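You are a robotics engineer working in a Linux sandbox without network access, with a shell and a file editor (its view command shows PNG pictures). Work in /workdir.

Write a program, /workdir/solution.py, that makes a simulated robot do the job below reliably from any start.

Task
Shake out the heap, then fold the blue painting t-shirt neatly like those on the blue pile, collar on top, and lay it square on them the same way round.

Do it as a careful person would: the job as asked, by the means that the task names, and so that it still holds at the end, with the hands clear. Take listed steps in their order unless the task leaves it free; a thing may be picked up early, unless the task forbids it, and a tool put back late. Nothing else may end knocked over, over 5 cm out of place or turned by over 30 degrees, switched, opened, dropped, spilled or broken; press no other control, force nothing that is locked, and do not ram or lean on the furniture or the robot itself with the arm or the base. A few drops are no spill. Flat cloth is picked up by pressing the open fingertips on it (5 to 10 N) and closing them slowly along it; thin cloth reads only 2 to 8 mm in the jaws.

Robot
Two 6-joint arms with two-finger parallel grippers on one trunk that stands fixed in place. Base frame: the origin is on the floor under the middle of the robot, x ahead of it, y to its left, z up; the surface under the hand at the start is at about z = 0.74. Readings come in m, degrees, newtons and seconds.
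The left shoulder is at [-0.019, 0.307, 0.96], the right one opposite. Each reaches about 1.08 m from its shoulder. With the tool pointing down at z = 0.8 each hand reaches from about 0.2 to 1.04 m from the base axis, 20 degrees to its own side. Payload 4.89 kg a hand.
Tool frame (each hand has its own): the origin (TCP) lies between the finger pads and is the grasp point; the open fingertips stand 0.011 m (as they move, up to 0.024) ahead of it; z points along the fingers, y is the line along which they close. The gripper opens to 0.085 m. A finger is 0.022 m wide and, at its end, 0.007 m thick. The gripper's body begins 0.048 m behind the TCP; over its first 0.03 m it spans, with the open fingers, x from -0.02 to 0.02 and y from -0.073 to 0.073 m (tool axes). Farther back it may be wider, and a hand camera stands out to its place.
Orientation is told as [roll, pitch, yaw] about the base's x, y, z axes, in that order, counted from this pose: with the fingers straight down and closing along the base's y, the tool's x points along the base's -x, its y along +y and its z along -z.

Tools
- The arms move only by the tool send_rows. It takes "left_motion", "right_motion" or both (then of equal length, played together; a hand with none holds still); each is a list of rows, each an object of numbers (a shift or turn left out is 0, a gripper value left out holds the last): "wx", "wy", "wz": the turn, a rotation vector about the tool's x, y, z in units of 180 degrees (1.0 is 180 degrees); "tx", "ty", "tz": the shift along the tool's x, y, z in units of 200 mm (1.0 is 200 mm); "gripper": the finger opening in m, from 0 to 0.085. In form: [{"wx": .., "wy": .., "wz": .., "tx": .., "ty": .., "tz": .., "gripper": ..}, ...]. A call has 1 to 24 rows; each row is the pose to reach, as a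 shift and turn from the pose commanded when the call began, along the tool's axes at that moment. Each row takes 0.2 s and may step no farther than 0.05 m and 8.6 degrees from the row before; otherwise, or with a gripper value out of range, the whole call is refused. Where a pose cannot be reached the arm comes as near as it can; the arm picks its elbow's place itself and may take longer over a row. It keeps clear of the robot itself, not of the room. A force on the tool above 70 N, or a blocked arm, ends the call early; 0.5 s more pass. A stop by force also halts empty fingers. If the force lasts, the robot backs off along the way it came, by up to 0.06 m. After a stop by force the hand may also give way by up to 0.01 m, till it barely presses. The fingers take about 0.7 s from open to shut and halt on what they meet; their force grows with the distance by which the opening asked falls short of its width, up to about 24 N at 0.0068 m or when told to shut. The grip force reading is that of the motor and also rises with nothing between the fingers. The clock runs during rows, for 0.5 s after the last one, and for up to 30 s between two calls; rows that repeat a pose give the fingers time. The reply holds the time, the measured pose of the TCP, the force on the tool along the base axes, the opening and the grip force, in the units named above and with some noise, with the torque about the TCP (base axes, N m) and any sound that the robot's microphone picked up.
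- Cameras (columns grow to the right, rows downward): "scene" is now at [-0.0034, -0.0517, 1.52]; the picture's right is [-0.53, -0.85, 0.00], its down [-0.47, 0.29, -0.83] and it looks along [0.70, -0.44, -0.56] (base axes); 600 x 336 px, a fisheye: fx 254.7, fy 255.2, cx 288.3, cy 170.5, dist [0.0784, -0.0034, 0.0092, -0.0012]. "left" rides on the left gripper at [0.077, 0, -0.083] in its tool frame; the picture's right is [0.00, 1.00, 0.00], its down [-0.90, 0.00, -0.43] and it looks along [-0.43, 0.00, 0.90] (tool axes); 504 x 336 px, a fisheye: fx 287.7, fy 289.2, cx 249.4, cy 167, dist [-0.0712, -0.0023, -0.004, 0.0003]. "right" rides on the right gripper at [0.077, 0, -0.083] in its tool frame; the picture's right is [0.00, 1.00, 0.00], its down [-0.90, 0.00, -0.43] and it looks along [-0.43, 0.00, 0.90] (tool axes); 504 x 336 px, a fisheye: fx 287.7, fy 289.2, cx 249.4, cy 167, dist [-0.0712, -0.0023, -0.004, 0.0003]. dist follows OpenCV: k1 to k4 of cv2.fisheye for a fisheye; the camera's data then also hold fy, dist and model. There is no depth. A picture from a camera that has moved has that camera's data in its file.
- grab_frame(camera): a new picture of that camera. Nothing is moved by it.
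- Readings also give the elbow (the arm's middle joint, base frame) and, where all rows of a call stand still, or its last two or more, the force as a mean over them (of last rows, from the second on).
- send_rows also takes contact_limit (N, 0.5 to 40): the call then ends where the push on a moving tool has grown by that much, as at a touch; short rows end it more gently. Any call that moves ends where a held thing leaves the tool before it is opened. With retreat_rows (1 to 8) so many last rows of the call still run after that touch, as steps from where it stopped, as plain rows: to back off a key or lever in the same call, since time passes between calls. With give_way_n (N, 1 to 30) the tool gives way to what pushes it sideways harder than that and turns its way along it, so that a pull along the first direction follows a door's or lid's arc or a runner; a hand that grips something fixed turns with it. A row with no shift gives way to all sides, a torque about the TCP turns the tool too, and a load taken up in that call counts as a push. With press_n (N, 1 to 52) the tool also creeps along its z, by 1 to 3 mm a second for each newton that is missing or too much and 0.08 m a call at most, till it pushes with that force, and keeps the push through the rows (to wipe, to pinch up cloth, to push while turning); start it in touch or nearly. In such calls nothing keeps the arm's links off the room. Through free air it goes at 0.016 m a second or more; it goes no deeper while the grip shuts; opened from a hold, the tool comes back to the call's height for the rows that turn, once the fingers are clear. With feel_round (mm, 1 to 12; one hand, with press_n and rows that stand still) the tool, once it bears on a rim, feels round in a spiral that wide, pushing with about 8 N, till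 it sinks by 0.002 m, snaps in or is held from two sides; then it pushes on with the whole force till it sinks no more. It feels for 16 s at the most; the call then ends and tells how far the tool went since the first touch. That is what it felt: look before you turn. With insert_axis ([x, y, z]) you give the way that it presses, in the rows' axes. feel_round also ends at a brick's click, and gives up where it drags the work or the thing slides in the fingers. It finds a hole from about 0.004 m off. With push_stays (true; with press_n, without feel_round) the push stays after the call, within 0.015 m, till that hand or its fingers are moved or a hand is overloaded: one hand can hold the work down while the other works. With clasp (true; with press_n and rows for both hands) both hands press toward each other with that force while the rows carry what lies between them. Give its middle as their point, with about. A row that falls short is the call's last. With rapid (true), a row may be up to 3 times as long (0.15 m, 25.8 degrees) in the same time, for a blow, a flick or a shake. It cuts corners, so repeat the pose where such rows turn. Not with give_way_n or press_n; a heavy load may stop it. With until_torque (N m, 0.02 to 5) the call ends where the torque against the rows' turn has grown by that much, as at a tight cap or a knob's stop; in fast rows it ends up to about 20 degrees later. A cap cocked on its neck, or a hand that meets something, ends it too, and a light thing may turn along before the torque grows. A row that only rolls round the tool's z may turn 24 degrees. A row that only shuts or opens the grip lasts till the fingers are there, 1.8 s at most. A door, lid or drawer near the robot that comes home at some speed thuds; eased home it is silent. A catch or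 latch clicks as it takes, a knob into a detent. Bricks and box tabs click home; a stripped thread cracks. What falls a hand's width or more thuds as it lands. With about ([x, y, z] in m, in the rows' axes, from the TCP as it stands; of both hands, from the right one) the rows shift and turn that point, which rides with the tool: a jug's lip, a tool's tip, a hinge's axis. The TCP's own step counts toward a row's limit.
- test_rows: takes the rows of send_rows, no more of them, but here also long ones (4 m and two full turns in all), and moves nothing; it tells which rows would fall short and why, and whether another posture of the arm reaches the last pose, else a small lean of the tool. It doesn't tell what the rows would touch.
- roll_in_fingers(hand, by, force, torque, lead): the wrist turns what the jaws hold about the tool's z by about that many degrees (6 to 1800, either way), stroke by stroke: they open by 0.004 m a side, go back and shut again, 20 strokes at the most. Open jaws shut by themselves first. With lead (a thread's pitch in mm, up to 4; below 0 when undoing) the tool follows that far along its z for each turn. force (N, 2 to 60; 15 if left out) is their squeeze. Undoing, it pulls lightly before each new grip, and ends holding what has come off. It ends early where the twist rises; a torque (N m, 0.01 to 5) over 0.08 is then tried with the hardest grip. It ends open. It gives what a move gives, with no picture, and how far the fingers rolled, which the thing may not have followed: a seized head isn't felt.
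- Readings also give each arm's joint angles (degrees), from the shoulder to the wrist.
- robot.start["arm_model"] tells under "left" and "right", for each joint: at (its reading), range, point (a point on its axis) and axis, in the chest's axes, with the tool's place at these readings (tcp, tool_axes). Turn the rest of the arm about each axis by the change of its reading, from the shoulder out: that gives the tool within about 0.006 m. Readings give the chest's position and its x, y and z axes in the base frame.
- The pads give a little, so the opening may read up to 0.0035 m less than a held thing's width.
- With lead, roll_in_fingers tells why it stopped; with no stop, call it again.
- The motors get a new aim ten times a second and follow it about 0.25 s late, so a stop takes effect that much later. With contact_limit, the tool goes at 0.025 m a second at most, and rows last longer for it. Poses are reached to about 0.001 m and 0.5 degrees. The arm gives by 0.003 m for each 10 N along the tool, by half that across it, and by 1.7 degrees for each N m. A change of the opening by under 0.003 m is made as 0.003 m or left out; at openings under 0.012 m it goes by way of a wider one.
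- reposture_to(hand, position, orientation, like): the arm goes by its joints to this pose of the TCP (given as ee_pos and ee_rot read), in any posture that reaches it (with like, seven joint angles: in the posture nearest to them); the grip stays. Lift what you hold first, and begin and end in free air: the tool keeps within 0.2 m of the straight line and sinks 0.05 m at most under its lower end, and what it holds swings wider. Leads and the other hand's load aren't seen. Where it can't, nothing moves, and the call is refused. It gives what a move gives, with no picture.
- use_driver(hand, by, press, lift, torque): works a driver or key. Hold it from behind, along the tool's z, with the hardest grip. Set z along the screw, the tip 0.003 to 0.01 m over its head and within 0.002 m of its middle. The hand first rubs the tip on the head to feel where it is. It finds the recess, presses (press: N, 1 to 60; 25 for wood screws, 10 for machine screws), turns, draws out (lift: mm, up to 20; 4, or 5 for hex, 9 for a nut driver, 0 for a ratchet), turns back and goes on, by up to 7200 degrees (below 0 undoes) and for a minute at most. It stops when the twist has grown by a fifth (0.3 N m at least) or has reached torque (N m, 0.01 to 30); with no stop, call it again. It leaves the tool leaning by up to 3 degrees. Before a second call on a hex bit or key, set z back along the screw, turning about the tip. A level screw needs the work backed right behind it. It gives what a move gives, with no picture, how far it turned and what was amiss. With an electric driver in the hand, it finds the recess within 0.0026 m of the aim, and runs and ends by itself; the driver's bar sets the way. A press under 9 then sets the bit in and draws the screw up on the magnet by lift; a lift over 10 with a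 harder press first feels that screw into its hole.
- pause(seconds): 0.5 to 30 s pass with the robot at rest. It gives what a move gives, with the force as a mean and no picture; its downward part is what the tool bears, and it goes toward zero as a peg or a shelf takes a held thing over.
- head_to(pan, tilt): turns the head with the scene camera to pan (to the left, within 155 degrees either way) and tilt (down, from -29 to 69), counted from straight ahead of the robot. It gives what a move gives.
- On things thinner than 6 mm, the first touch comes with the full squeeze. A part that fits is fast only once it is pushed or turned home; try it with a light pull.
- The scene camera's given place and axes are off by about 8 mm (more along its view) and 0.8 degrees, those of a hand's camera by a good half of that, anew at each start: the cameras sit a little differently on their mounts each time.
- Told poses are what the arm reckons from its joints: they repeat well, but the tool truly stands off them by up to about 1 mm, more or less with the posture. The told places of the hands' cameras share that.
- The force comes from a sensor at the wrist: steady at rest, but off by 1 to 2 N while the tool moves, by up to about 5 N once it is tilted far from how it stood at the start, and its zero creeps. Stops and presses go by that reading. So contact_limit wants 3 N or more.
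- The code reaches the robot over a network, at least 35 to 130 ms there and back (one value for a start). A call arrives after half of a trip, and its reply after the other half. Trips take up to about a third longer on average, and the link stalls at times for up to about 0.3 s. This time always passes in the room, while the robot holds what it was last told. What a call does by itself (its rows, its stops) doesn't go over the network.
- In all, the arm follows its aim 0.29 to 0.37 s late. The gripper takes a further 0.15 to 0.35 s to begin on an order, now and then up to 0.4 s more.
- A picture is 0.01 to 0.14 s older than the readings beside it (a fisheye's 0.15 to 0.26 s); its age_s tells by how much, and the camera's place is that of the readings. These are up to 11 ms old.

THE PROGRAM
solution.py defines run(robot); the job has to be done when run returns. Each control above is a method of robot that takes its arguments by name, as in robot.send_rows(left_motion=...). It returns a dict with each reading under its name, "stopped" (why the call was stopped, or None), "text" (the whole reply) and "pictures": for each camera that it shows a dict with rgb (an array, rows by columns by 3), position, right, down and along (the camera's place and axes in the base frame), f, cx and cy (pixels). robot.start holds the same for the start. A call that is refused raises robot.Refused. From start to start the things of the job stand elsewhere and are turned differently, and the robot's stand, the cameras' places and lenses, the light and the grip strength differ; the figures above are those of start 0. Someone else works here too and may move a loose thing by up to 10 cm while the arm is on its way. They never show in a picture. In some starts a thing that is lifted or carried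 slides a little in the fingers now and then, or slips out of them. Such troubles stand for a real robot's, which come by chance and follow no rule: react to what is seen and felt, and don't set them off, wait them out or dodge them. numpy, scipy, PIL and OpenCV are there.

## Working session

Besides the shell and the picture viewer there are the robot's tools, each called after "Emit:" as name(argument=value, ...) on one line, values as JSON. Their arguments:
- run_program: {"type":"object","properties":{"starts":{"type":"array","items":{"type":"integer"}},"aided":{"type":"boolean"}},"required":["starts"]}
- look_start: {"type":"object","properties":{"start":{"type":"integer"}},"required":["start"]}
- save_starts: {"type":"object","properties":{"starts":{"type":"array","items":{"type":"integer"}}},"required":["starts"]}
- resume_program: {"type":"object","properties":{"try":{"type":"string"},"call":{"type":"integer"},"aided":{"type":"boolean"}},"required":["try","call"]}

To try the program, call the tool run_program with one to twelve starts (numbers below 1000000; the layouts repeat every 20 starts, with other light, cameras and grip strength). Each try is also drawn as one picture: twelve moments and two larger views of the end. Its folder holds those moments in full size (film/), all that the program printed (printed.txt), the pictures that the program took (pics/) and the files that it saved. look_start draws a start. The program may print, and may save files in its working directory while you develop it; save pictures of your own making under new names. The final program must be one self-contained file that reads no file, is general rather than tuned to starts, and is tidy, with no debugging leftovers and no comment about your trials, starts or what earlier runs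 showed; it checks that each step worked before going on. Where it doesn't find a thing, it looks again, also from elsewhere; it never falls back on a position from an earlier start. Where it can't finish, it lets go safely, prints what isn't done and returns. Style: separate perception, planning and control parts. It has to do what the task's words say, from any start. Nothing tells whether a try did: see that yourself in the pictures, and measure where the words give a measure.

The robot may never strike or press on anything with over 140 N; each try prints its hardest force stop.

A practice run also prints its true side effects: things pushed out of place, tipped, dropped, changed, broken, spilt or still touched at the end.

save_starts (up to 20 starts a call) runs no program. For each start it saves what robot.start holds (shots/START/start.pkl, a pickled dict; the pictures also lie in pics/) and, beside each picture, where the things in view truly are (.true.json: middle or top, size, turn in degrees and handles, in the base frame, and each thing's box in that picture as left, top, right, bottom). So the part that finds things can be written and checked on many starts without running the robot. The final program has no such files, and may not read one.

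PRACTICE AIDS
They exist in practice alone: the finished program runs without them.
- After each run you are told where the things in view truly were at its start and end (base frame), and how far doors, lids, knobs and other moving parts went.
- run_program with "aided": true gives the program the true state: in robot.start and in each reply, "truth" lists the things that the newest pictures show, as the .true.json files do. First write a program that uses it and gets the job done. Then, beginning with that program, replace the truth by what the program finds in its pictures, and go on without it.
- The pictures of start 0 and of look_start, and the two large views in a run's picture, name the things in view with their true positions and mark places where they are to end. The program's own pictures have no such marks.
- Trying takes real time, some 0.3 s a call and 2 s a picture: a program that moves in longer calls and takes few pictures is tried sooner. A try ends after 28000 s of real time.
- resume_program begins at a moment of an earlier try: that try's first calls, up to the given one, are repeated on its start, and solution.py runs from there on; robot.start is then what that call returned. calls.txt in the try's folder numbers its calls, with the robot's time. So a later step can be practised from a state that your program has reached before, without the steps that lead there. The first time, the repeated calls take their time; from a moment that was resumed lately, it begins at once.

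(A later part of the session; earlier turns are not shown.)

```bash
cd /workdir && ls && wc -l prog/*.py && cat build.sh && cat prog/0_head.py prog/1_perception.py
```

```text
__pycache__
am.py
build.sh
cal.py
dg.sh
dig.py
e.py
e20.py
e21.py
e22.py
e23.py
e24.py
ed.py
ev.py
feat.py
geo.py
hd.py
ident.py
kin.py
logs.py
m.py
m2.py
m3.py
m4.py
mock.py
old
ov.py
oview.py
pics
pk.py
pm.py
prog
pv.py
rs.py
runs
rv.py
sag.py
sheet.py
shots
sl.py
solution.py
src
st.py
start0
t1.py
t2.py
tips.py
tri.py
v1.py
view
   80 prog/0_head.py
  374 prog/1_perception.py
  404 prog/2_planning.py
  233 prog/3_control.py
  277 prog/4_job.py
   50 prog/dev.py
   12 prog/variant.py
 1430 total
#!/bin/sh
cd /workdir
if [ "$1" = final ]; then cat prog/[0-4]_*.py | grep -v '^ *note(' | python -c "import sys; sys.stdout.write(sys.stdin.read().rstrip('\n')+'\n')" > solution.py; else cat prog/[0-4]_*.py prog/dev.py prog/variant.py > solution.py; fi
python -m py_compile solution.py && wc -l solution.py
"""Shakes out a heaped t-shirt, folds it and lays it on the pile of its like.

Lengths are in metres and angles in degrees. Places on the table are (x, y) in
the base frame, and heights count from the table top.
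"""
from contextlib import suppress
from dataclasses import dataclass

import cv2
import numpy as np
from scipy import ndimage, optimize
from scipy.spatial.transform import Rotation

TABLE_Z = 0.74
HANDS = ("left", "right")

# The cut of the shirt, lying flat.
BODY_WIDTH = 0.315
FULL_LENGTH = 0.43
LONGEST = 0.52
PRINT_BAND = (0.19, 0.25)
COLLAR_POINT = 0.052
CUFF_OUT, CUFF_DOWN = 0.246, 0.105


class Setback(Exception):
    """A step did not come off; the scene has to be looked at afresh."""


class OutOfReach(Setback):
    """One of the two places where the hands should pinch the cloth is too far for its hand."""

    def __init__(self, place, other):
        super().__init__("a corner of the shirt is out of reach")
        self.place, self.other = place, other


class Lost(Exception):
    """The job cannot be finished."""


def unit(heading):
    return np.array([np.cos(np.radians(heading)), np.sin(np.radians(heading))])


def heading_of(vector):
    return float(np.degrees(np.arctan2(vector[1], vector[0])))


def wrap(angle, centre=0.0, period=360.0):
    return (angle - centre + period / 2) % period - period / 2 + centre


class Frame:
    """Axes on the table: v runs along the heading, u to the left of it."""

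    def __init__(self, origin, heading):
        self.origin = np.asarray(origin, float)
        self.heading = float(heading)
        self.u, self.v = unit(heading + 90), unit(heading)

    def at(self, u, v):
        return self.origin + np.multiply.outer(u, self.u) + np.multiply.outer(v, self.v)

    def local(self, place):
        offset = np.asarray(place) - self.origin
        return offset @ self.u, offset @ self.v

    def grid(self, us, vs):
        """Places for a map with a row for each v and a column for each u."""
        return self.at(*np.meshgrid(us, vs))

    def mirror(self, place):
        u, v = self.local(place)
        return self.at(-u, v)

    def moved(self, u, v, turn=0.0):
        return Frame(self.at(u, v), self.heading + turn)


# ---------------------------------------------------------------- perception

CELL = 0.002
CHART_X = np.arange(0.2, 1.04, CELL)
CHART_Y = np.arange(-1.0, 0.22, CELL)
CHART = Frame((0, 0), 0).grid(CHART_Y, CHART_X)
CLOTH_HEIGHT = 0.004
PACKAGE_THICKNESS = 0.025


class Camera:
    """A hand camera's picture; mount corrects its told place and axes."""

    def __init__(self, picture, mount=np.zeros(6)):
        self.picture = picture
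        axes = np.column_stack([picture[name] for name in ("right", "down", "along")])
        self.position = picture["position"] + axes @ mount[:3]
        self.axes = axes @ Rotation.from_rotvec(mount[3:]).as_matrix()

    def project(self, places, height):
        """Pixels of places at a height, and whether they are in plain view."""
        picture = self.picture
        level = np.broadcast_to(TABLE_Z + height, np.shape(places)[:-1])
        rays = (np.concatenate([places, level[..., None]], -1) - self.position) @ self.axes
        x, y, z = np.moveaxis(rays, -1, 0)
        radius = np.maximum(np.hypot(x, y), 1e-9)
        angle = np.arctan2(radius, z)
        scale = angle * np.polyval([*picture["dist"][::-1], 1], angle ** 2) / radius
        column = picture["f"] * x * scale + picture["cx"]
        row = picture["fy"] * y * scale + picture["cy"]
        rows, columns = picture["rgb"].shape[:2]
        framed = (angle < 1.1) & (column > 1) & (column < columns - 2) & (row > 1) & (row < rows - 2)
        behind_fingers = (y > 0.13 * z) & (np.abs(x) > 0.3 * z)
        return np.stack([column, row], -1), framed & ~behind_fingers

    def colours(self, places, height):
        pixels, seen = self.project(places, height)
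        rgb = cv2.remap(self.picture["rgb"], pixels.astype(np.float32), None, cv2.INTER_CUBIC)
        return rgb.astype(np.float32), seen


def is_blue(rgb):
    red, green, blue = np.moveaxis(cv2.GaussianBlur(rgb, (0, 0), 0.8), -1, 0)
    return (blue - red > 0.035 * (blue + red + 20)) & (blue - green > 0.005 * (blue + green + 20))


def disc(radius):
    size = 2 * round(radius / CELL) + 1
    return cv2.getStructuringElement(cv2.MORPH_ELLIPSE, (size, size))


def chart_cells(places):
    return ((places[..., ::-1] - [CHART_Y[0], CHART_X[0]]) / CELL).astype(np.float32)


class Patch:
    """A connected piece of blue cloth, as a map of the table."""

    def __init__(self, camera, mask, blue, seen):
        self.camera, self.mask = camera, mask
        self.printed = ndimage.binary_erosion(mask, iterations=2) & ~blue
        self.area = mask.sum() * CELL ** 2
        self.centre = CHART[mask].mean(0)
        self.whole = not (ndimage.binary_dilation(mask, iterations=3) & ~seen).any()
        contours, _ = cv2.findContours(mask.astype(np.uint8), cv2.RETR_EXTERNAL, cv2.CHAIN_APPROX_NONE)
        cells = max(contours, key=len)[:, 0]
        self.outline = CHART[cells[:, 1], cells[:, 0]]

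    def covers(self, places):
        return cv2.remap(self.mask.astype(np.float32), chart_cells(places), None, cv2.INTER_LINEAR) > 0.5


def find_patches(camera, height=CLOTH_HEIGHT, ignore=None):
    """The sizeable pieces of blue cloth in a picture, largest first."""
    rgb, seen = camera.colours(CHART, height)
    blue = is_blue(rgb) & seen
    if ignore is not None:
        blue &= ~ignore
    mask = cv2.morphologyEx(blue.astype(np.uint8), cv2.MORPH_CLOSE, disc(0.006))
    mask = ndimage.binary_fill_holes(mask).astype(np.uint8)
    labels, _ = ndimage.label(cv2.morphologyEx(mask, cv2.MORPH_OPEN, disc(0.004)))
    areas = np.bincount(labels.ravel())[1:] * CELL ** 2
    return [Patch(camera, labels == k + 1, blue, seen) for k in np.argsort(-areas) if areas[k] > 0.008]


def calibrate(pictures, mark, felt_height):
    """The camera's mount, from views of a print whose height has been felt."""
    search = np.arange(-0.09, 0.09, 0.001)
    grid = Frame(mark, 0).grid(search, search)
    mount, height = np.zeros(6), felt_height
    spots = [(90 + across, 90 + along) for across, along in ((-35, -10), (35, -10), (0, 20))]
    for _ in range(2):
        cameras = [Camera(picture, mount) for picture in pictures]
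        maps = [cv2.GaussianBlur(camera.colours(grid, height)[0], (0, 0), 1.5) for camera in cameras]
        sightings = []
        for spot, (column, row) in enumerate(spots):
            pattern = maps[0][row - 22:row + 23, column - 22:column + 23]
            for picture, camera, chart in zip(pictures, cameras, maps):
                score = cv2.matchTemplate(chart, pattern, cv2.TM_CCOEFF_NORMED)
                if score.max() > 0.8:
                    top, left = peak(score) + 22
                    place = mark + search[0] + 0.001 * np.array([top, left])
                    sightings.append((picture, spot, camera.project(place, height)[0]))
        if len(sightings) < 2 * len(pictures):
            return None

        def misses(guess):
            errors = [Camera(picture, guess[:6]).project(guess[7 + 2 * spot:9 + 2 * spot], guess[6])[0] - pixel
                      for picture, spot, pixel in sightings]
            priors = (guess[:7] - [0, 0, 0, 0, 0, 0, felt_height]) / ([0.004] * 3 + [0.007] * 3 + [0.0015])
            return np.concatenate([np.ravel(errors) / 0.6, priors])

        start = np.concatenate([mount, [height], *(grid[row, column] for column, row in spots)])
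        fit = optimize.least_squares(misses, start, loss="soft_l1", x_scale=0.01)
        mount, height = fit.x[:6], fit.x[6]
    return mount if np.median(np.abs(fit.fun[:-7])) < 2 else None


def peak(score):
    """Row and column of a map's highest point, to a fraction of a cell."""
    row, column = np.unravel_index(np.argmax(score), score.shape)
    padded = np.pad(score, 1, mode="edge")[row:row + 3, column:column + 3]
    shifts = [(line[2] - line[0]) / (2 * (2 * line[1] - line[0] - line[2]) + 1e-9)
              for line in (padded[:, 1], padded[1])]
    return np.array([row, column]) + shifts


@dataclass
class Folded:
    """A folded shirt or a pile of them; its frame heads from the middle to the collar."""
    frame: Frame
    width: float
    length: float
    height: float
    fill: float

    def corners(self, margin=0.0):
        u, v = self.width / 2 + margin, self.length / 2 + margin
        return self.frame.at(np.array([u, u, -u, -u]), np.array([v, -v, -v, v]))

    def silhouette(self, camera):
        """The part of the table's map that it takes up or hides."""
        foot = self.corners(0.012)
        above = camera.position[2] - TABLE_Z
        top = camera.position[:2] + (foot - camera.position[:2]) * above / (above - self.height)
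        hull = cv2.convexHull(chart_cells(np.vstack([foot, top])).round().astype(np.int32))
        return cv2.fillConvexPoly(np.zeros(CHART.shape[:2], np.uint8), hull, 1) > 0


def measure_folded(patch, heading, height):
    """The rectangle of a folded shirt whose collar lies roughly toward a heading."""
    centre, _, angle = cv2.minAreaRect(patch.outline.astype(np.float32))
    frame = Frame(centre, wrap(angle, heading, 90))
    for _ in range(2):
        edges = Edges(patch, frame)
        frame = frame.moved(*edges.midline(-0.08, 0.05))
    edges = Edges(patch, frame)
    left, right = edges.sides(-0.08, 0.05)
    near, far = np.nanpercentile(edges.near, 25), np.nanpercentile(edges.far, 98)
    width, length = left - right, far - near
    return Folded(frame.moved(0, (near + far) / 2), width, length, height, patch.area / (width * length))


class Edges:
    """How far a patch reaches in a frame: left and right at each v, near and far at each u."""

    def __init__(self, patch, frame):
        self.us, self.vs = np.arange(-0.3, 0.3, CELL), np.arange(-0.2, 0.55, CELL)
        mask = patch.covers(frame.grid(self.us, self.vs))
        self.right, self.left = self.ends(mask, self.us)
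        self.near, self.far = self.ends(mask.T, self.vs)

    @staticmethod
    def ends(mask, places):
        low, high = places[mask.argmax(1)], places[::-1][mask[:, ::-1].argmax(1)]
        return np.where(mask.any(1), [low - CELL / 2, high + CELL / 2], np.nan)

    def line(self, side, start, end):
        """Offset at v = 0 and slope of one side between two values of v."""
        use = (self.vs > start) & (self.vs < end) & np.isfinite(side)
        if use.sum() < 10:
            raise Setback("the cloth has no edge where one should be")
        vs, us = self.vs[use], side[use]
        half = len(vs) // 2
        slope = np.median((us[half:2 * half] - us[:half]) / (vs[half:2 * half] - vs[:half]))
        return np.median(us - slope * vs), slope

    def midline(self, start, end):
        """The shift and turn that put the frame midway between the sides."""
        offset, slope = np.mean([self.line(side, start, end) for side in (self.left, self.right)], 0)
        return offset, 0.0, np.degrees(np.arctan(slope))

    def sides(self, start, end):
        use = (self.vs > start) & (self.vs < end)
        return np.nanmedian(self.left[use]), np.nanmedian(self.right[use])

    def middle(self, end, half_width):
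        return np.nanmedian(end[np.abs(self.us) < half_width])

    def top_at(self, u):
        return np.interp(u, self.us, np.nan_to_num(self.far, nan=self.vs[0]))

    def neck(self):
        """The (u, v) between the two points of the collar, which stand out from the far edge."""
        middles, around = np.arange(-0.06, 0.06, 0.001), np.linspace(-0.008, 0.008, 9)
        points = np.mean([self.top_at(middles[:, None] + side * COLLAR_POINT + around) for side in (1, -1)], 0)
        best = points.mean(1).argmax()
        return np.array([middles[best], points[best].max()])


def find_hem(patch, width, headings):
    """Frame at the middle of a straight hem of that width with straight sides, and how well it fits."""
    cell, band = 0.004, 0.016
    us = np.arange(-round((width / 2 + band) / cell), round((width / 2 + band) / cell) + 1) * cell
    vs = np.arange(-band, 0.18, cell)
    depth = np.minimum(width / 2 - np.abs(us)[None], vs[:, None])
    pattern = (np.sign(depth) * (np.abs(depth) > 0.006) * (depth < band + 0.001)).astype(np.float32)
    pattern /= np.abs(pattern).sum()
    span = np.arange(-0.36, 0.36, cell)
    best, best_frame = -1.0, None
    for heading in headings:
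        frame = Frame(patch.centre, heading)
        cloth = patch.covers(frame.grid(span, span)).astype(np.float32) * 2 - 1
        score = cv2.matchTemplate(cloth, pattern, cv2.TM_CCORR)
        if score.max() > best:
            row, column = np.unravel_index(np.argmax(score), score.shape)
            best, best_frame = score.max(), frame.moved(span[column] - us[0], span[row] - vs[0])
    return best_frame, best


class Laid:
    """A shirt lying with its hem straight; its frame heads from the middle of the hem to the collar."""

    def __init__(self, patch, frame):
        for _ in range(2):
            frame = frame.moved(*Edges(patch, frame).midline(0.03, 0.2))
        edges = Edges(patch, frame)
        self.patch, self.frame = patch, frame.moved(0, edges.middle(edges.near, 0.07))
        self.edges = edges = Edges(patch, self.frame)
        self.width = np.subtract(*edges.sides(0.03, 0.2))
        self.length = edges.top_at(np.linspace(-0.09, 0.09, 91)).max()
        u, v = self.frame.local(CHART[patch.printed])
        self.face_up = np.sum((np.abs(u) < 0.09) & (v > PRINT_BAND[0]) & (v < PRINT_BAND[1])) > 30
        self.u, self.v = self.frame.local(patch.outline)
        self.neck = edges.neck()
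        self.lies_open = self.length > FULL_LENGTH - 0.05 and all(self.shoulder_sag(side, 0.09) < 0.03 for side in (1, -1))

    def lies_at(self, frame):
        return (np.linalg.norm(self.frame.origin - frame.origin) < 0.035
                and abs(wrap(self.frame.heading - frame.heading)) < 9)

    def hem_at(self, u):
        return np.interp(u, self.edges.us, self.edges.near)

    def extreme(self, score, allowed):
        """The (u, v) of the outline where a score is highest."""
        if not allowed.any():
            raise Setback("a part of the shirt is not where it should be")
        score = np.where(allowed, score, -np.inf)
        top = score > score.max() - 0.003
        return np.array([self.u[top].mean(), self.v[top].mean()])

    def hem_corner(self, side):
        return self.extreme(side * self.u - self.v, self.v < 0.1)

    def sleeve_tip(self, side):
        return self.extreme(side * self.u + 0.3 * self.v, self.v > 0.2)

    def shoulder_sag(self, side, out):
        """How far the top edge, that far out from the neck, falls short of that of a flat shirt."""
        drop = np.interp(out, [COLLAR_POINT, 0.15, CUFF_OUT], [0.0, 0.043, CUFF_DOWN - 0.005])
        return self.neck[1] - drop - self.edges.top_at(self.neck[0] + side * out)

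    def sleeve_is_flat(self, side, leeway):
        """Whether a sleeve lies out flat, with its cuff and its shoulder turned in by no more than that."""
        reach = CUFF_OUT - 1.2 * leeway
        return (side * (self.sleeve_tip(side)[0] - self.neck[0]) > reach
                and np.abs(self.shoulder_sag(side, np.linspace(0.08, reach - 0.018, 13))).max() < leeway)

    def shoulder_is_bunched(self, side):
        return self.shoulder_sag(side, np.linspace(0.08, 0.12, 5)).max() > 0.026

    def crease(self, side):
        """The u of a folded side at the hem and at the neck, or None if that side is not straight."""
        edge, vs = self.edges.left if side > 0 else self.edges.right, self.edges.vs
        offset, slope = self.edges.line(edge, 0.03, self.length - 0.07)
        bulge = side * (edge - offset - slope * vs)[(vs > 0.02) & (vs < self.length - 0.055)]
        return np.array([offset, offset + slope * self.neck[1]]) if -0.024 < bulge.min() and bulge.max() < 0.016 else None

    def is_neat_strip(self):
        left, right = self.crease(1), self.crease(-1)
        return (left is not None and right is not None and abs(self.neck[0]) < 0.026
                and np.abs(left - right - self.width).max() < 0.02)


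def find_laid(patch, width, headings=range(0, 360, 3)):
    frame, fit = max((find_hem(patch, width + more, headings) for more in (0, -0.015, 0.015)), key=lambda hem: hem[1])
    shirt = Laid(patch, frame) if fit > 0.8 else None
    return shirt if shirt is not None and abs(shirt.width - width) < 0.03 else None


def stitch_contrast(patch, start, end):
    """How plainly a line of stitches follows the outline between two of its corners, counterclockwise."""
    frame, half = Frame((start + end) / 2, heading_of(end - start) + 90), np.linalg.norm(end - start) / 2
    us, vs = np.arange(0.02 - half, half - 0.02, CELL), np.arange(-0.03, 0.03, 0.001)
    cloth = patch.covers(frame.grid(us, vs))
    if not cloth[-8].all():
        return 0.0
    edge = np.polyval(np.polyfit(us, vs[cloth.argmax(0)], 4), us)
    places = frame.at(*np.broadcast_arrays(us, edge + np.arange(0.003, 0.021, 0.001)[:, None]))
    shade = ndimage.gaussian_filter(np.log(patch.camera.colours(places, 0.006)[0].sum(-1) + 1), (1, 4))
    dips = np.minimum(shade[:-8], shade[8:]) - shade[4:-4]
    return np.median(dips.max(0))


def find_hem_edge(patch):
    """The two ends of a hem that makes up one side of a crumpled shirt's outline, or None."""
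    hull = cv2.convexHull(patch.outline.astype(np.float32))
    corners = cv2.approxPolyDP(hull, 0.03, True)[:, 0].astype(float)
    sides = [side for side in zip(corners, np.roll(corners, -1, 0)) if 0.16 < np.linalg.norm(side[0] - side[1]) < 0.34]
    best = max(sides, key=lambda side: stitch_contrast(patch, *side), default=None)
    return best if best is not None and stitch_contrast(patch, *best) > 0.028 else None


class Draped:
    """The upper half of a strip that hangs off the pile; its frame lies between the collar's points."""

    def __init__(self, patch, pile):
        frame = pile.frame.moved(0, -pile.length / 2, 180)
        for _ in range(2):
            end = np.nan_to_num(Edges(patch, frame).far, nan=-1).max()
            frame = frame.moved(0, end)
            frame = frame.moved(*Edges(patch, frame).midline(-0.15, -0.05))
        self.frame = frame
        self.sides = Edges(patch, frame).sides(-0.06, -0.04)
        u, v = pile.frame.local(frame.origin)
        self.in_line = (abs(u) < 0.045 and abs(v + 1.5 * pile.length + 0.012) < 0.045
                        and abs(wrap(frame.heading - pile.frame.heading - 180)) < 12
                        and abs(np.subtract(*self.sides) - pile.width) < 0.035)


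def follow_print(before, folded, after, near, height):
    """Where a folded shirt seen in one picture lies in a later one, judged by its print."""
    us, vs = np.arange(-0.07, 0.071, CELL), np.arange(-0.085, 0.001, CELL)
    pattern = before.colours(folded.frame.grid(us, vs), folded.height)[0]
    reach = 0.06
    span_u = np.arange(us[0] - reach, us[-1] + reach, CELL)
    span_v = np.arange(vs[0] - reach, vs[-1] + reach, CELL)
    best, best_frame = -1.0, None
    for turn in range(-20, 21, 2):
        turned = near.moved(0, 0, turn)
        score = cv2.matchTemplate(after.colours(turned.grid(span_u, span_v), height)[0], pattern, cv2.TM_CCOEFF_NORMED)
        if score.max() > best:
            row, column = peak(score) * CELL - reach
            best, best_frame = score.max(), turned.moved(column, row)
    note('print score', best)
    return best_frame if best > 0.5 else None


def faults_on_pile(before, pile, after):
    """What is amiss with the shirt on top of the pile, from pictures without it and with it."""
    placed = follow_print(before, pile, after, pile.frame, pile.height + PACKAGE_THICKNESS)
    patches = find_patches(after, pile.height + 0.7 * PACKAGE_THICKNESS)
    if placed is None or not patches:
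        return ["it does not lie front up on the pile"]
    u, v = pile.frame.local(patches[0].outline)
    overhang = max(np.abs(u).max() - pile.width / 2, np.abs(v).max() - pile.length / 2)
    note("placed", pile.frame.local(placed.origin), placed.heading - pile.frame.heading, u.min(), u.max(), v.min(), v.max())
    checks = {"it is off the middle of the pile": np.abs(pile.frame.local(placed.origin)).max() > 0.024,
              "it lies askew": abs(placed.heading - pile.frame.heading) > 7,
              "it sticks out": overhang > 0.028}
    return [fault for fault, found in checks.items() if found]
```

```bash
cd /workdir && cat prog/2_planning.py
```

```text
# ------------------------------------------------------------------ planning
#
# A spot is (x, y, height, yaw, lean x, lean y) of a hand's closed fingertips:
# they close along the heading yaw + 90 and point off the vertical by the lean.
# Tracks give each hand a list of spots, to be passed in step.

ARM_BASES = {"left": np.array([0.06, 0.42]), "right": np.array([0.06, -0.42])}
SIDES = {"left": 1, "right": -1}
SHOULDER_Z = 0.96
ARM_OFFSET = 0.134
WRIST_LINK = 0.1
TIP_TO_WRIST = 0.266
TCP_TO_TIP = 0.024
MAX_STRETCH = 0.8
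MAX_ROLL = 168
MAX_PINCH_LEAN = 28
SHELF_X, SHELF_Z = 0.72, 1.21
TABLE_LEFT = 0.115
POINTING_DOWN = np.diag([-1.0, 1.0, -1.0])

# Where both hands reach what each step needs: the left hand's places for shaking
# and at the ends of the strokes that lay the shirt out, and the hem for the folds.
WORK_PLACE = np.array([0.56, -0.45])
SHAKE_PLACE = np.array([0.55, -0.3])
LAY_ENDS = {"any": Frame((0.72, -0.3), 0), "away": Frame((0.768, -0.29), 3), "toward": Frame((0.36, -0.355), 188)}
DANGLE_PLACE = np.array([0.5, -0.52])
DANGLE_END = Frame((0.5, -0.33), 90)
PUT_DOWN_END = Frame((0.62, -0.37), 0)
SIDE_FOLD_FRAME = Frame((0.525, -0.32), -82)
DRAPE_FRAME = Frame((0.755, -0.38), 182)

EDGE_BITE = 0.008
CORNER_INSET = 0.022
SIDE_FOLD_SLACK = {-1: np.array([0.011, 0.02]), 1: np.array([0.005, 0.014])}
HALF_FOLD_SLACK = 0.014
LAST_FOLD_SLACK = 0.011
ROLL_BACK = 0.005
SPLAY = 12
DOUBLED_AT = 0.37
CORNER_SKEW = 20
CORNER_BACK = 0.042
CORNER_JAWS = 0.036
CORNER_LEAN = 4
CORNER_SPREAD = 0.006
FINAL_ARC = 0.92
FINAL_NARROWING = 0.0
FINAL_ROLL = 175
FINAL_SPLAY = 45
SLEEVE_GRIP = 0.15
SLEEVE_STRETCH = 0.008
HANDOVER = np.array([0.55, -0.32])
TABLE_FRONT = 0.325


def spot(place, height, closing, lean=(0.0, 0.0)):
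    return np.array([*place, height, closing - 90, *lean], float)


def raised(spots, height):
    return spots + np.array([0, 0, height, 0, 0, 0])


def outward(hand, place):
    """Heading of the plane in which the arm bends when its wrist is over a place."""
    offset = place[:2] - ARM_BASES[hand]
    skew = np.arcsin(ARM_OFFSET / max(np.linalg.norm(offset), 1.1 * ARM_OFFSET))
    return heading_of(offset) + SIDES[hand] * np.degrees(skew)


def lean_rotation(lean):
    return Rotation.from_rotvec(np.radians(lean) @ np.array([[0, -1, 0], [1, 0, 0]]))


def lean_to_reach(hand, tip, lean, direction, limit):
    """The lean, grown toward a direction just enough to let the arm reach a point and stay off the shelf."""
    leans = lean + np.outer(np.arange(0.0, 70.0, 0.25), direction)
    along = lean_rotation(leans).apply([0, 0, -1])
    wrist = tip - TIP_TO_WRIST * along
    out = np.sqrt(np.maximum(np.sum((wrist[:, :2] - ARM_BASES[hand]) ** 2, 1) - ARM_OFFSET ** 2, 0))
    slant = np.arctan2(along[:, :2] @ unit(outward(hand, tip)), -along[:, 2])
    stretch = np.hypot(out - WRIST_LINK * np.cos(slant), wrist[:, 2] - SHOULDER_Z - WRIST_LINK * np.sin(slant))
    works = (stretch <= MAX_STRETCH) & ((wrist[:, 0] < SHELF_X) | (wrist[:, 2] < SHELF_Z))
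    first = works.argmax()
    return leans[first] if works[first] and (first == 0 or np.linalg.norm(leans[first]) <= limit) else None


def tool_pose(hand, spot):
    """TCP and tool axes for a spot. Near the table the hand leans, if it can, with both fingertips level."""
    tip, height, yaw = np.append(spot[:2], TABLE_Z + spot[2]), spot[2], spot[3]
    out = outward(hand, tip)
    askew = wrap(yaw - out, 0, 180)
    level = np.interp(abs(askew), [55, 75], [1, 0]) * np.interp(height, [0.02, 0.1], [1, 0])
    limit = max(np.interp(height, [0.0, 0.2], [34, 65]), np.linalg.norm(spot[4:]) + 12)
    for share in (level, level / 2, 0):
        lean = lean_to_reach(hand, tip, spot[4:], unit(out + share * askew), limit)
        if lean is not None:
            axes = (lean_rotation(lean) * Rotation.from_euler("z", yaw, degrees=True)).as_matrix() @ POINTING_DOWN
            return tip - TCP_TO_TIP * axes[:, 2] + [0, 0, fingertip_dip(axes)], axes
    raise Setback(f"the {hand} hand does not reach there")


def spot_at(hand, position, axes):
    """The spot of a hand with this TCP and these tool axes."""
    tip, along = position + TCP_TO_TIP * axes[:, 2], axes[:, 2]
    lean = np.degrees(np.arccos(min(-along[2], 1))) * unit(heading_of(along))
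    yaw = heading_of(-lean_rotation(lean).inv().apply(axes[:, 0]))
    roll = wrist_roll(hand, position, axes, yaw)
    return spot(tip[:2], tip[2] - TABLE_Z - fingertip_dip(axes), yaw + 90 + wrap(roll) - roll, lean)


def fingertip_dip(axes):
    """How far the lowest corner of leaning fingertips lies under their middle."""
    return 0.011 * abs(axes[2, 0]) + 0.007 * abs(axes[2, 1])


def level_closing(hand, place, closing):
    """The closing line nearest to a wanted one with which both fingertips can press on a place, or None."""
    for turn in sorted(range(-90, 91, 10), key=abs):
        try:
            _, axes = tool_pose(hand, spot(place, 0.0, closing + turn))
        except Setback:
            continue
        if abs(axes[2, 1]) < 0.05 and -axes[2, 2] > np.cos(np.radians(MAX_PINCH_LEAN)):
            return closing + turn
    return None


def wrist_roll(hand, position, axes, yaw):
    """The angle of the arm's last joint in a pose."""
    out = outward(hand, position + (TCP_TO_TIP - TIP_TO_WRIST) * axes[:, 2])
    zero = np.cross(axes[:, 2], [*unit(out + 90), 0])
    return wrap(heading_of(-zero @ axes), yaw - out)


def orient(tracks):
    """The tracks with each hand turned by half turns so that its wrist has room and its camera is clear."""
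    poses = {hand: [tool_pose(hand, spot) for spot in track] for hand, track in tracks.items()}
    oriented = {}
    for hand, track in tracks.items():
        others = [poses[other] for other in tracks if other != hand]
        wrist_rolls = np.array([wrist_roll(hand, *pose, spot[3]) for pose, spot in zip(poses[hand], track)])
        choices = []
        for half_turns in range(-4, 5):
            option = np.array(track) + [0, 0, 0, 180 * half_turns, 0, 0]
            rolls = np.abs(wrist_rolls + 180 * half_turns)
            if rolls.max() < MAX_ROLL:
                cameras = [position + axes @ [0.09 * (-1) ** half_turns, 0, -0.08] for position, axes in poses[hand]]
                choices.append((camera_risk(cameras, others) + rolls.mean() / 1e4, option))
        if not choices:
            raise Setback(f"the {hand} wrist cannot turn that far")
        oriented[hand] = min(choices, key=lambda choice: choice[0])[1]
    return oriented


def camera_risk(cameras, other_tracks):
    """By how much a camera comes too near to the table or to the other hand."""
    risks = [TABLE_Z + 0.075 - camera[2] for camera in cameras]
    for track in other_tracks:
        risks += [0.16 - np.linalg.norm(position - 0.08 * axes[:, 2] - camera)
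                  for camera, (position, axes) in zip(cameras, track)]
    return max(0.0, *risks)


def corners_of(patch, pile):
    """The corners of a crumpled shirt's outline that lie on the table and clear of the pile."""
    u, v = pile.frame.local(patch.outline)
    off_pile = (np.abs(u) > pile.width / 2 + 0.035) | (np.abs(v) > pile.length / 2 + 0.035)
    outline = patch.outline[off_pile & (patch.outline[:, 0] > TABLE_FRONT)]
    if len(outline) < 3:
        raise Lost("no part of the shirt lies free on the table")
    return cv2.convexHull(outline.astype(np.float32))[:, 0].astype(float)


def foremost(corners, heading):
    return corners[np.argmax(corners @ unit(heading))]


def farthest_pair(corners):
    apart = np.linalg.norm(corners[:, None] - corners[None], axis=-1)
    return corners[list(np.unravel_index(apart.argmax(), apart.shape))]


def trailing_pair(corners, trail):
    """Two corners of a shirt laid down by two others, chosen so that it opens further: what trailed has fallen open."""
    ends = [foremost(corners, trail + turn) for turn in (50, -50)]
    if abs(np.linalg.norm(ends[0] - ends[1]) - BODY_WIDTH) < 0.05:
        return ends
    lowest = foremost(corners, trail)
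    return [lowest, corners[np.linalg.norm(corners - lowest, axis=1).argmax()]]


def fetched_pair(corners, fetched, other):
    """Two corners of a shirt, found again after one of them was dragged to the handover place."""
    apart = min(np.linalg.norm(other - fetched), np.linalg.norm(other - HANDOVER))
    places = HANDOVER, HANDOVER + apart * unit(heading_of(other - HANDOVER))
    return [corners[np.argmax(np.linalg.norm(corners - far, axis=1) - 2 * np.linalg.norm(corners - near, axis=1))]
            for near, far in (places, places[::-1])]


def inside(patch, corner, depth):
    """A place on the cloth a little in from a corner of its outline."""
    cloth = CHART[patch.mask]
    inward = cloth[np.linalg.norm(cloth - corner, axis=1) < 0.035].mean(0) - corner
    return corner + depth * inward / np.linalg.norm(inward)


class Hold:
    """Two hands holding the shirt up by two corners, and the stroke that lays it down."""

    def __init__(self, grips, drop, end):
        self.grips = dict(zip(HANDS, sorted(grips, key=lambda place: -place @ unit(100))))
        self.drop, self.end = drop, end
        self.line = wrap(end.heading + 90, 90, 180)
        apart = self.grips["left"] - self.grips["right"]
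        self.span = np.linalg.norm(apart)
        line = wrap(heading_of(apart), self.line)
        closings = {hand: level_closing(hand, grip, line + 90) for hand, grip in self.grips.items()}
        for hand, other in zip(HANDS, HANDS[::-1]):
            if closings[hand] is None:
                raise OutOfReach(self.grips[hand], self.grips[other])
        self.closings = {hand: closing - line + self.line for hand, closing in closings.items()}
        rest = [self.at(SHAKE_PLACE, drop + 0.05, self.span), *self.stations(self.span)]
        tracks = orient({hand: [spot(grip, 0.002, closings[hand]), *(spots[hand] for spots in rest)]
                         for hand, grip in self.grips.items()})
        self.pinch = {hand: track[0] for hand, track in tracks.items()}
        self.closings = {hand: track[-1][3] + 90 for hand, track in tracks.items()}

    def at(self, place, height, span):
        places = {"left": place, "right": place - span * unit(self.line)}
        return {hand: spot(places[hand], height, self.closings[hand]) for hand in HANDS}

    def middle_when_laid(self, span):
        return self.end.at(0, -self.drop / 2) - span / 2 * unit(self.line)

    def aloft(self, span):
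        return self.at(SHAKE_PLACE, self.drop + 0.05, span)

    def stations(self, span):
        """The stroke: the lower edge touches down on the move, and the rest is drawn out ahead of it."""
        back = 0.95 * (self.drop - 0.04)
        return [self.at(self.end.at(0, -short), height, span)
                for short, height in ((back + 0.035, self.drop + 0.02), (back, self.drop - 0.04), (0.0, 0.018))]

    def lift(self, span):
        return {hand: [raised(self.pinch[hand], 0.12), self.aloft(span)[hand]] for hand in HANDS}

    def stroke(self, span):
        return {hand: [spots[hand] for spots in self.stations(span)] for hand in HANDS}


def plan_hem_hold(shirt, bite):
    """The hold by the hem's corners that lays the shirt out face down."""
    grips = [inside(shirt.patch, shirt.frame.at(*shirt.hem_corner(side)), bite) for side in (1, -1)]
    left, right = sorted(grips, key=lambda place: -place @ unit(100))
    top_faces_robot = shirt.frame.v @ unit(heading_of(left - right) + 90) > 0
    return Hold(grips, FULL_LENGTH + 0.01, LAY_ENDS["away" if top_faces_robot != shirt.face_up else "toward"])


def plan_dangle(grip, height):
    """Tracks on which the right hand lifts the shirt by one point, and then lays it down in a line."""
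    closing = level_closing("right", grip, 90)
    if closing is None:
        raise Lost("the shirt is out of reach")
    stops = ((grip, height), (grip, height + 0.2), (DANGLE_PLACE, LONGEST + 0.04),
             (DANGLE_END.at(0, -LONGEST), LONGEST), (DANGLE_END.origin, 0.02))
    track = orient({"right": [spot(*stop, closing) for stop in stops]})["right"]
    return {"right": track[:3]}, {"right": track[3:]}


def plan_fetch(grip):
    """The track on which the right hand drags a part of the shirt to where both hands reach it."""
    closing = level_closing("right", grip, heading_of(HANDOVER - grip))
    if closing is None:
        raise Lost("the shirt is out of reach")
    return orient({"right": [spot(grip, 0.002, closing), spot(grip, 0.03, closing), spot(HANDOVER, 0.015, closing)]})


def frames_between(start, end, count):
    turn = wrap(end.heading - start.heading)
    return [Frame(start.origin + share * (end.origin - start.origin), start.heading + share * turn)
            for share in np.linspace(0, 1, count)]


def clear_of(pile, frame, half_width):
    """A shirt's frame, shifted to the right as far as its hem needs to pass the pile."""
    near, right = pile.corners(0.015).min(0)
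    hem = frame.at(np.linspace(-half_width, half_width, 9), 0.0)
    excess = np.minimum(hem[:, 1] - right, hem[:, 0] - near + 0.02).max()
    return Frame(frame.origin - [0, max(excess, 0)], frame.heading)


def leading_side(frames, v):
    """The side toward which a shirt's cross section at v moves as it passes through these frames."""
    return 1 if sum((second.at(0, v) - first.at(0, v)) @ first.u for first, second in zip(frames, frames[1:])) > 0 else -1


def plan_slide(shirt, goal, pile):
    """Tracks for two hands pressing on the shirt's leading corners to move it to another frame."""
    count = 3 + round(abs(wrap(goal.heading - shirt.frame.heading)) / 6)
    middles = frames_between(*(frame.moved(0, FULL_LENGTH / 2) for frame in (shirt.frame, goal)), count)
    frames = [shirt.frame] + [clear_of(pile, middle.moved(0, -FULL_LENGTH / 2), shirt.width / 2) for middle in middles[1:]]
    reach = shirt.width / 2 - 0.035
    hem_u, shoulder_u = reach * leading_side(frames, 0.035), 0.9 * reach * leading_side(frames, 0.345)
    for u in (hem_u, -hem_u):
        for v in (0.035, 0.08, 0.13):
            points = {"left": (u, v), "right": (shoulder_u, 0.345)}
            if all(level_closing(hand, step.at(*point), 0) is not None
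                   for hand, point in points.items() for step in frames):
                return orient({hand: [spot(step.at(*point), 0.004, step.heading + 90) for step in frames]
                               for hand, point in points.items()})
    return None


def plan_sleeve_lift(shirt, side, bite):
    """The track that lifts a sleeve by its shoulder and sets it down farther in, so that its cuff trails free."""
    u = shirt.neck[0] + side * SLEEVE_GRIP
    v, closing = shirt.edges.top_at(u) - bite, shirt.frame.heading + side * 25
    return orient({"right": [spot(shirt.frame.at(u - side * inward, v - back), height, closing)
                             for inward, back, height in ((0, 0, 0.002), (0.02, 0.03, 0.11), (0.065, 0.008, 0.012))]})


def plan_sleeve_pull(shirt, side, bite):
    """The track that draws a sleeve out flat by the tip of its cuff."""
    tip = shirt.frame.at(*shirt.sleeve_tip(side))
    grip = inside(shirt.patch, tip, bite)
    way = shirt.frame.at(shirt.neck[0] + side * (CUFF_OUT + SLEEVE_STRETCH), shirt.neck[1] - CUFF_DOWN) - tip
    return orient({"right": [spot(grip + share * way, height, shirt.frame.heading + 90)
                             for share, height in ((0, 0.002), (0.3, 0.025), (0.8, 0.02), (1, 0.006))]})


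def arc(start, end, closing, landing, lean=(0.0, 0.0), steps=8):
    """The track that folds a pinched edge over from start to end."""
    radius = np.linalg.norm(end - start) / 2
    return [spot(start + (end - start) * (1 - np.cos(angle)) / 2,
                 0.003 + 0.9 * radius * np.sin(angle) + (landing - 0.003) * angle / np.pi, closing, lean)
            for angle in np.linspace(0, np.pi, steps + 1)]


def plan_side_fold(shirt, side, at_hem, at_neck, bite):
    """Tracks that fold one side over, by its hem corner and its sleeve, along a line with these values of u."""
    ends = shirt.frame.at(np.array([at_hem, at_neck]) + side * SIDE_FOLD_SLACK[side], np.array([0.0, shirt.neck[1]]))
    crease = Frame(ends[0], heading_of(ends[1] - ends[0]))
    grips = {"left": shirt.frame.at(*shirt.hem_corner(side) + [-side * bite, 0.016]),
             "right": shirt.frame.at(*shirt.sleeve_tip(side) + [-side * (bite + 0.004), 0])}
    return orient({hand: arc(grip, crease.mirror(grip), crease.heading + 90, landing=0.008 if hand == "left" else 0.012)
                   for hand, grip in grips.items()})


def plan_drape(strip, pile, length, bite):
    """Tracks that take the strip by its hem and lay its lower half on the pile, in line with it.

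    The hem is first doubled back, so that the strip is short enough to be slid in front of the pile.
    """
    reach = strip.width / 2 - CORNER_INSET
    fold = strip.frame.moved(0, (DOUBLED_AT + bite + HALF_FOLD_SLACK) / 2)
    held = DOUBLED_AT - strip.frame.local(fold.origin)[1]
    front = pile.frame.moved(0, -pile.length / 2 - 0.03, 180)
    front = front.moved(max(front.at(-strip.width / 2, 0.21)[1] - TABLE_LEFT, 0), 0)
    gate = Frame((min(fold.origin[0], pile.corners()[:, 0].min() - 0.025), fold.origin[1] + 0.04), 180)
    way = [gate, *frames_between(gate, front, 4)[1:]]
    hem = strip.length - LAST_FOLD_SLACK - 1.5 * length
    tracks = {}
    for hand, side in SIDES.items():
        u, lean = -side * reach, SPLAY * side * strip.frame.u
        back = arc(strip.frame.at(u, strip.hem_at(u) + bite), fold.at(u, held), fold.heading, 0.012, lean)
        across = [spot(frame.at(u, held), 0.012, wrap(frame.heading, fold.heading), lean) for frame in way]
        forth = arc(front.at(u, held), pile.frame.at(-u, hem - bite), wrap(front.heading, fold.heading), pile.height + 0.008, lean)
        tracks[hand] = back + across + forth[1:]
    tracks = orient(tracks)
    parts = slice(len(back)), slice(len(back), len(back) + len(way)), slice(len(back) + len(way), None)
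    return [{hand: track[part] for hand, track in tracks.items()} for part in parts]


def plan_last_fold(top, pile, length, bite):
    """Tracks that fold the shoulders over onto the pile; the hands lean apart and roll, so that the collar turns too.

    Each begins with the place of the open jaws and the place where they have shut.
    """
    skew = np.radians(CORNER_SKEW)
    beyond = CORNER_BACK + bite * np.sin(skew)
    left, right = top.sides
    reach = (left - right) / 2 - bite * np.cos(skew)
    source = top.frame.moved((left + right) / 2, -beyond, 180)
    target = pile.frame.moved(0, length / 2 - beyond + ROLL_BACK)
    radius = np.linalg.norm(target.origin - source.origin) / 2
    tracks = {}
    for hand, side in SIDES.items():
        closing = source.heading + side * (90 + CORNER_SKEW)
        grip, lean = source.at(side * reach, 0), -CORNER_LEAN * unit(closing)
        track = [spot(grip + CORNER_JAWS / 2 * unit(closing), 0.0, closing, lean), spot(grip, 0.0, closing, lean)]
        for angle in np.linspace(0, 180, 9)[1:]:
            share, roll = (1 - np.cos(np.radians(angle))) / 2, angle * FINAL_ROLL / 180
            frame = Frame(source.origin + share * (target.origin - source.origin),
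                          source.heading + share * wrap(target.heading - source.heading))
            height = FINAL_ARC * radius * np.sin(np.radians(angle)) + (pile.height + 0.02) * np.sqrt(share)
            outward_line = frame.heading + side * (90 + CORNER_SKEW * (1 - roll / 90))
            splay = np.interp(angle, [0, 45, 90, 180], [CORNER_LEAN, 50, 62, FINAL_SPLAY])
            spread = np.interp(angle, [0, 67.5, 135, 180], [0, -FINAL_NARROWING, -FINAL_NARROWING, CORNER_SPREAD])
            track.append(spot(frame.at(side * (reach + spread), 0), height,
                              outward_line + side * roll, -splay * unit(outward_line)))
        tracks[hand] = track
    return orient(tracks)
```

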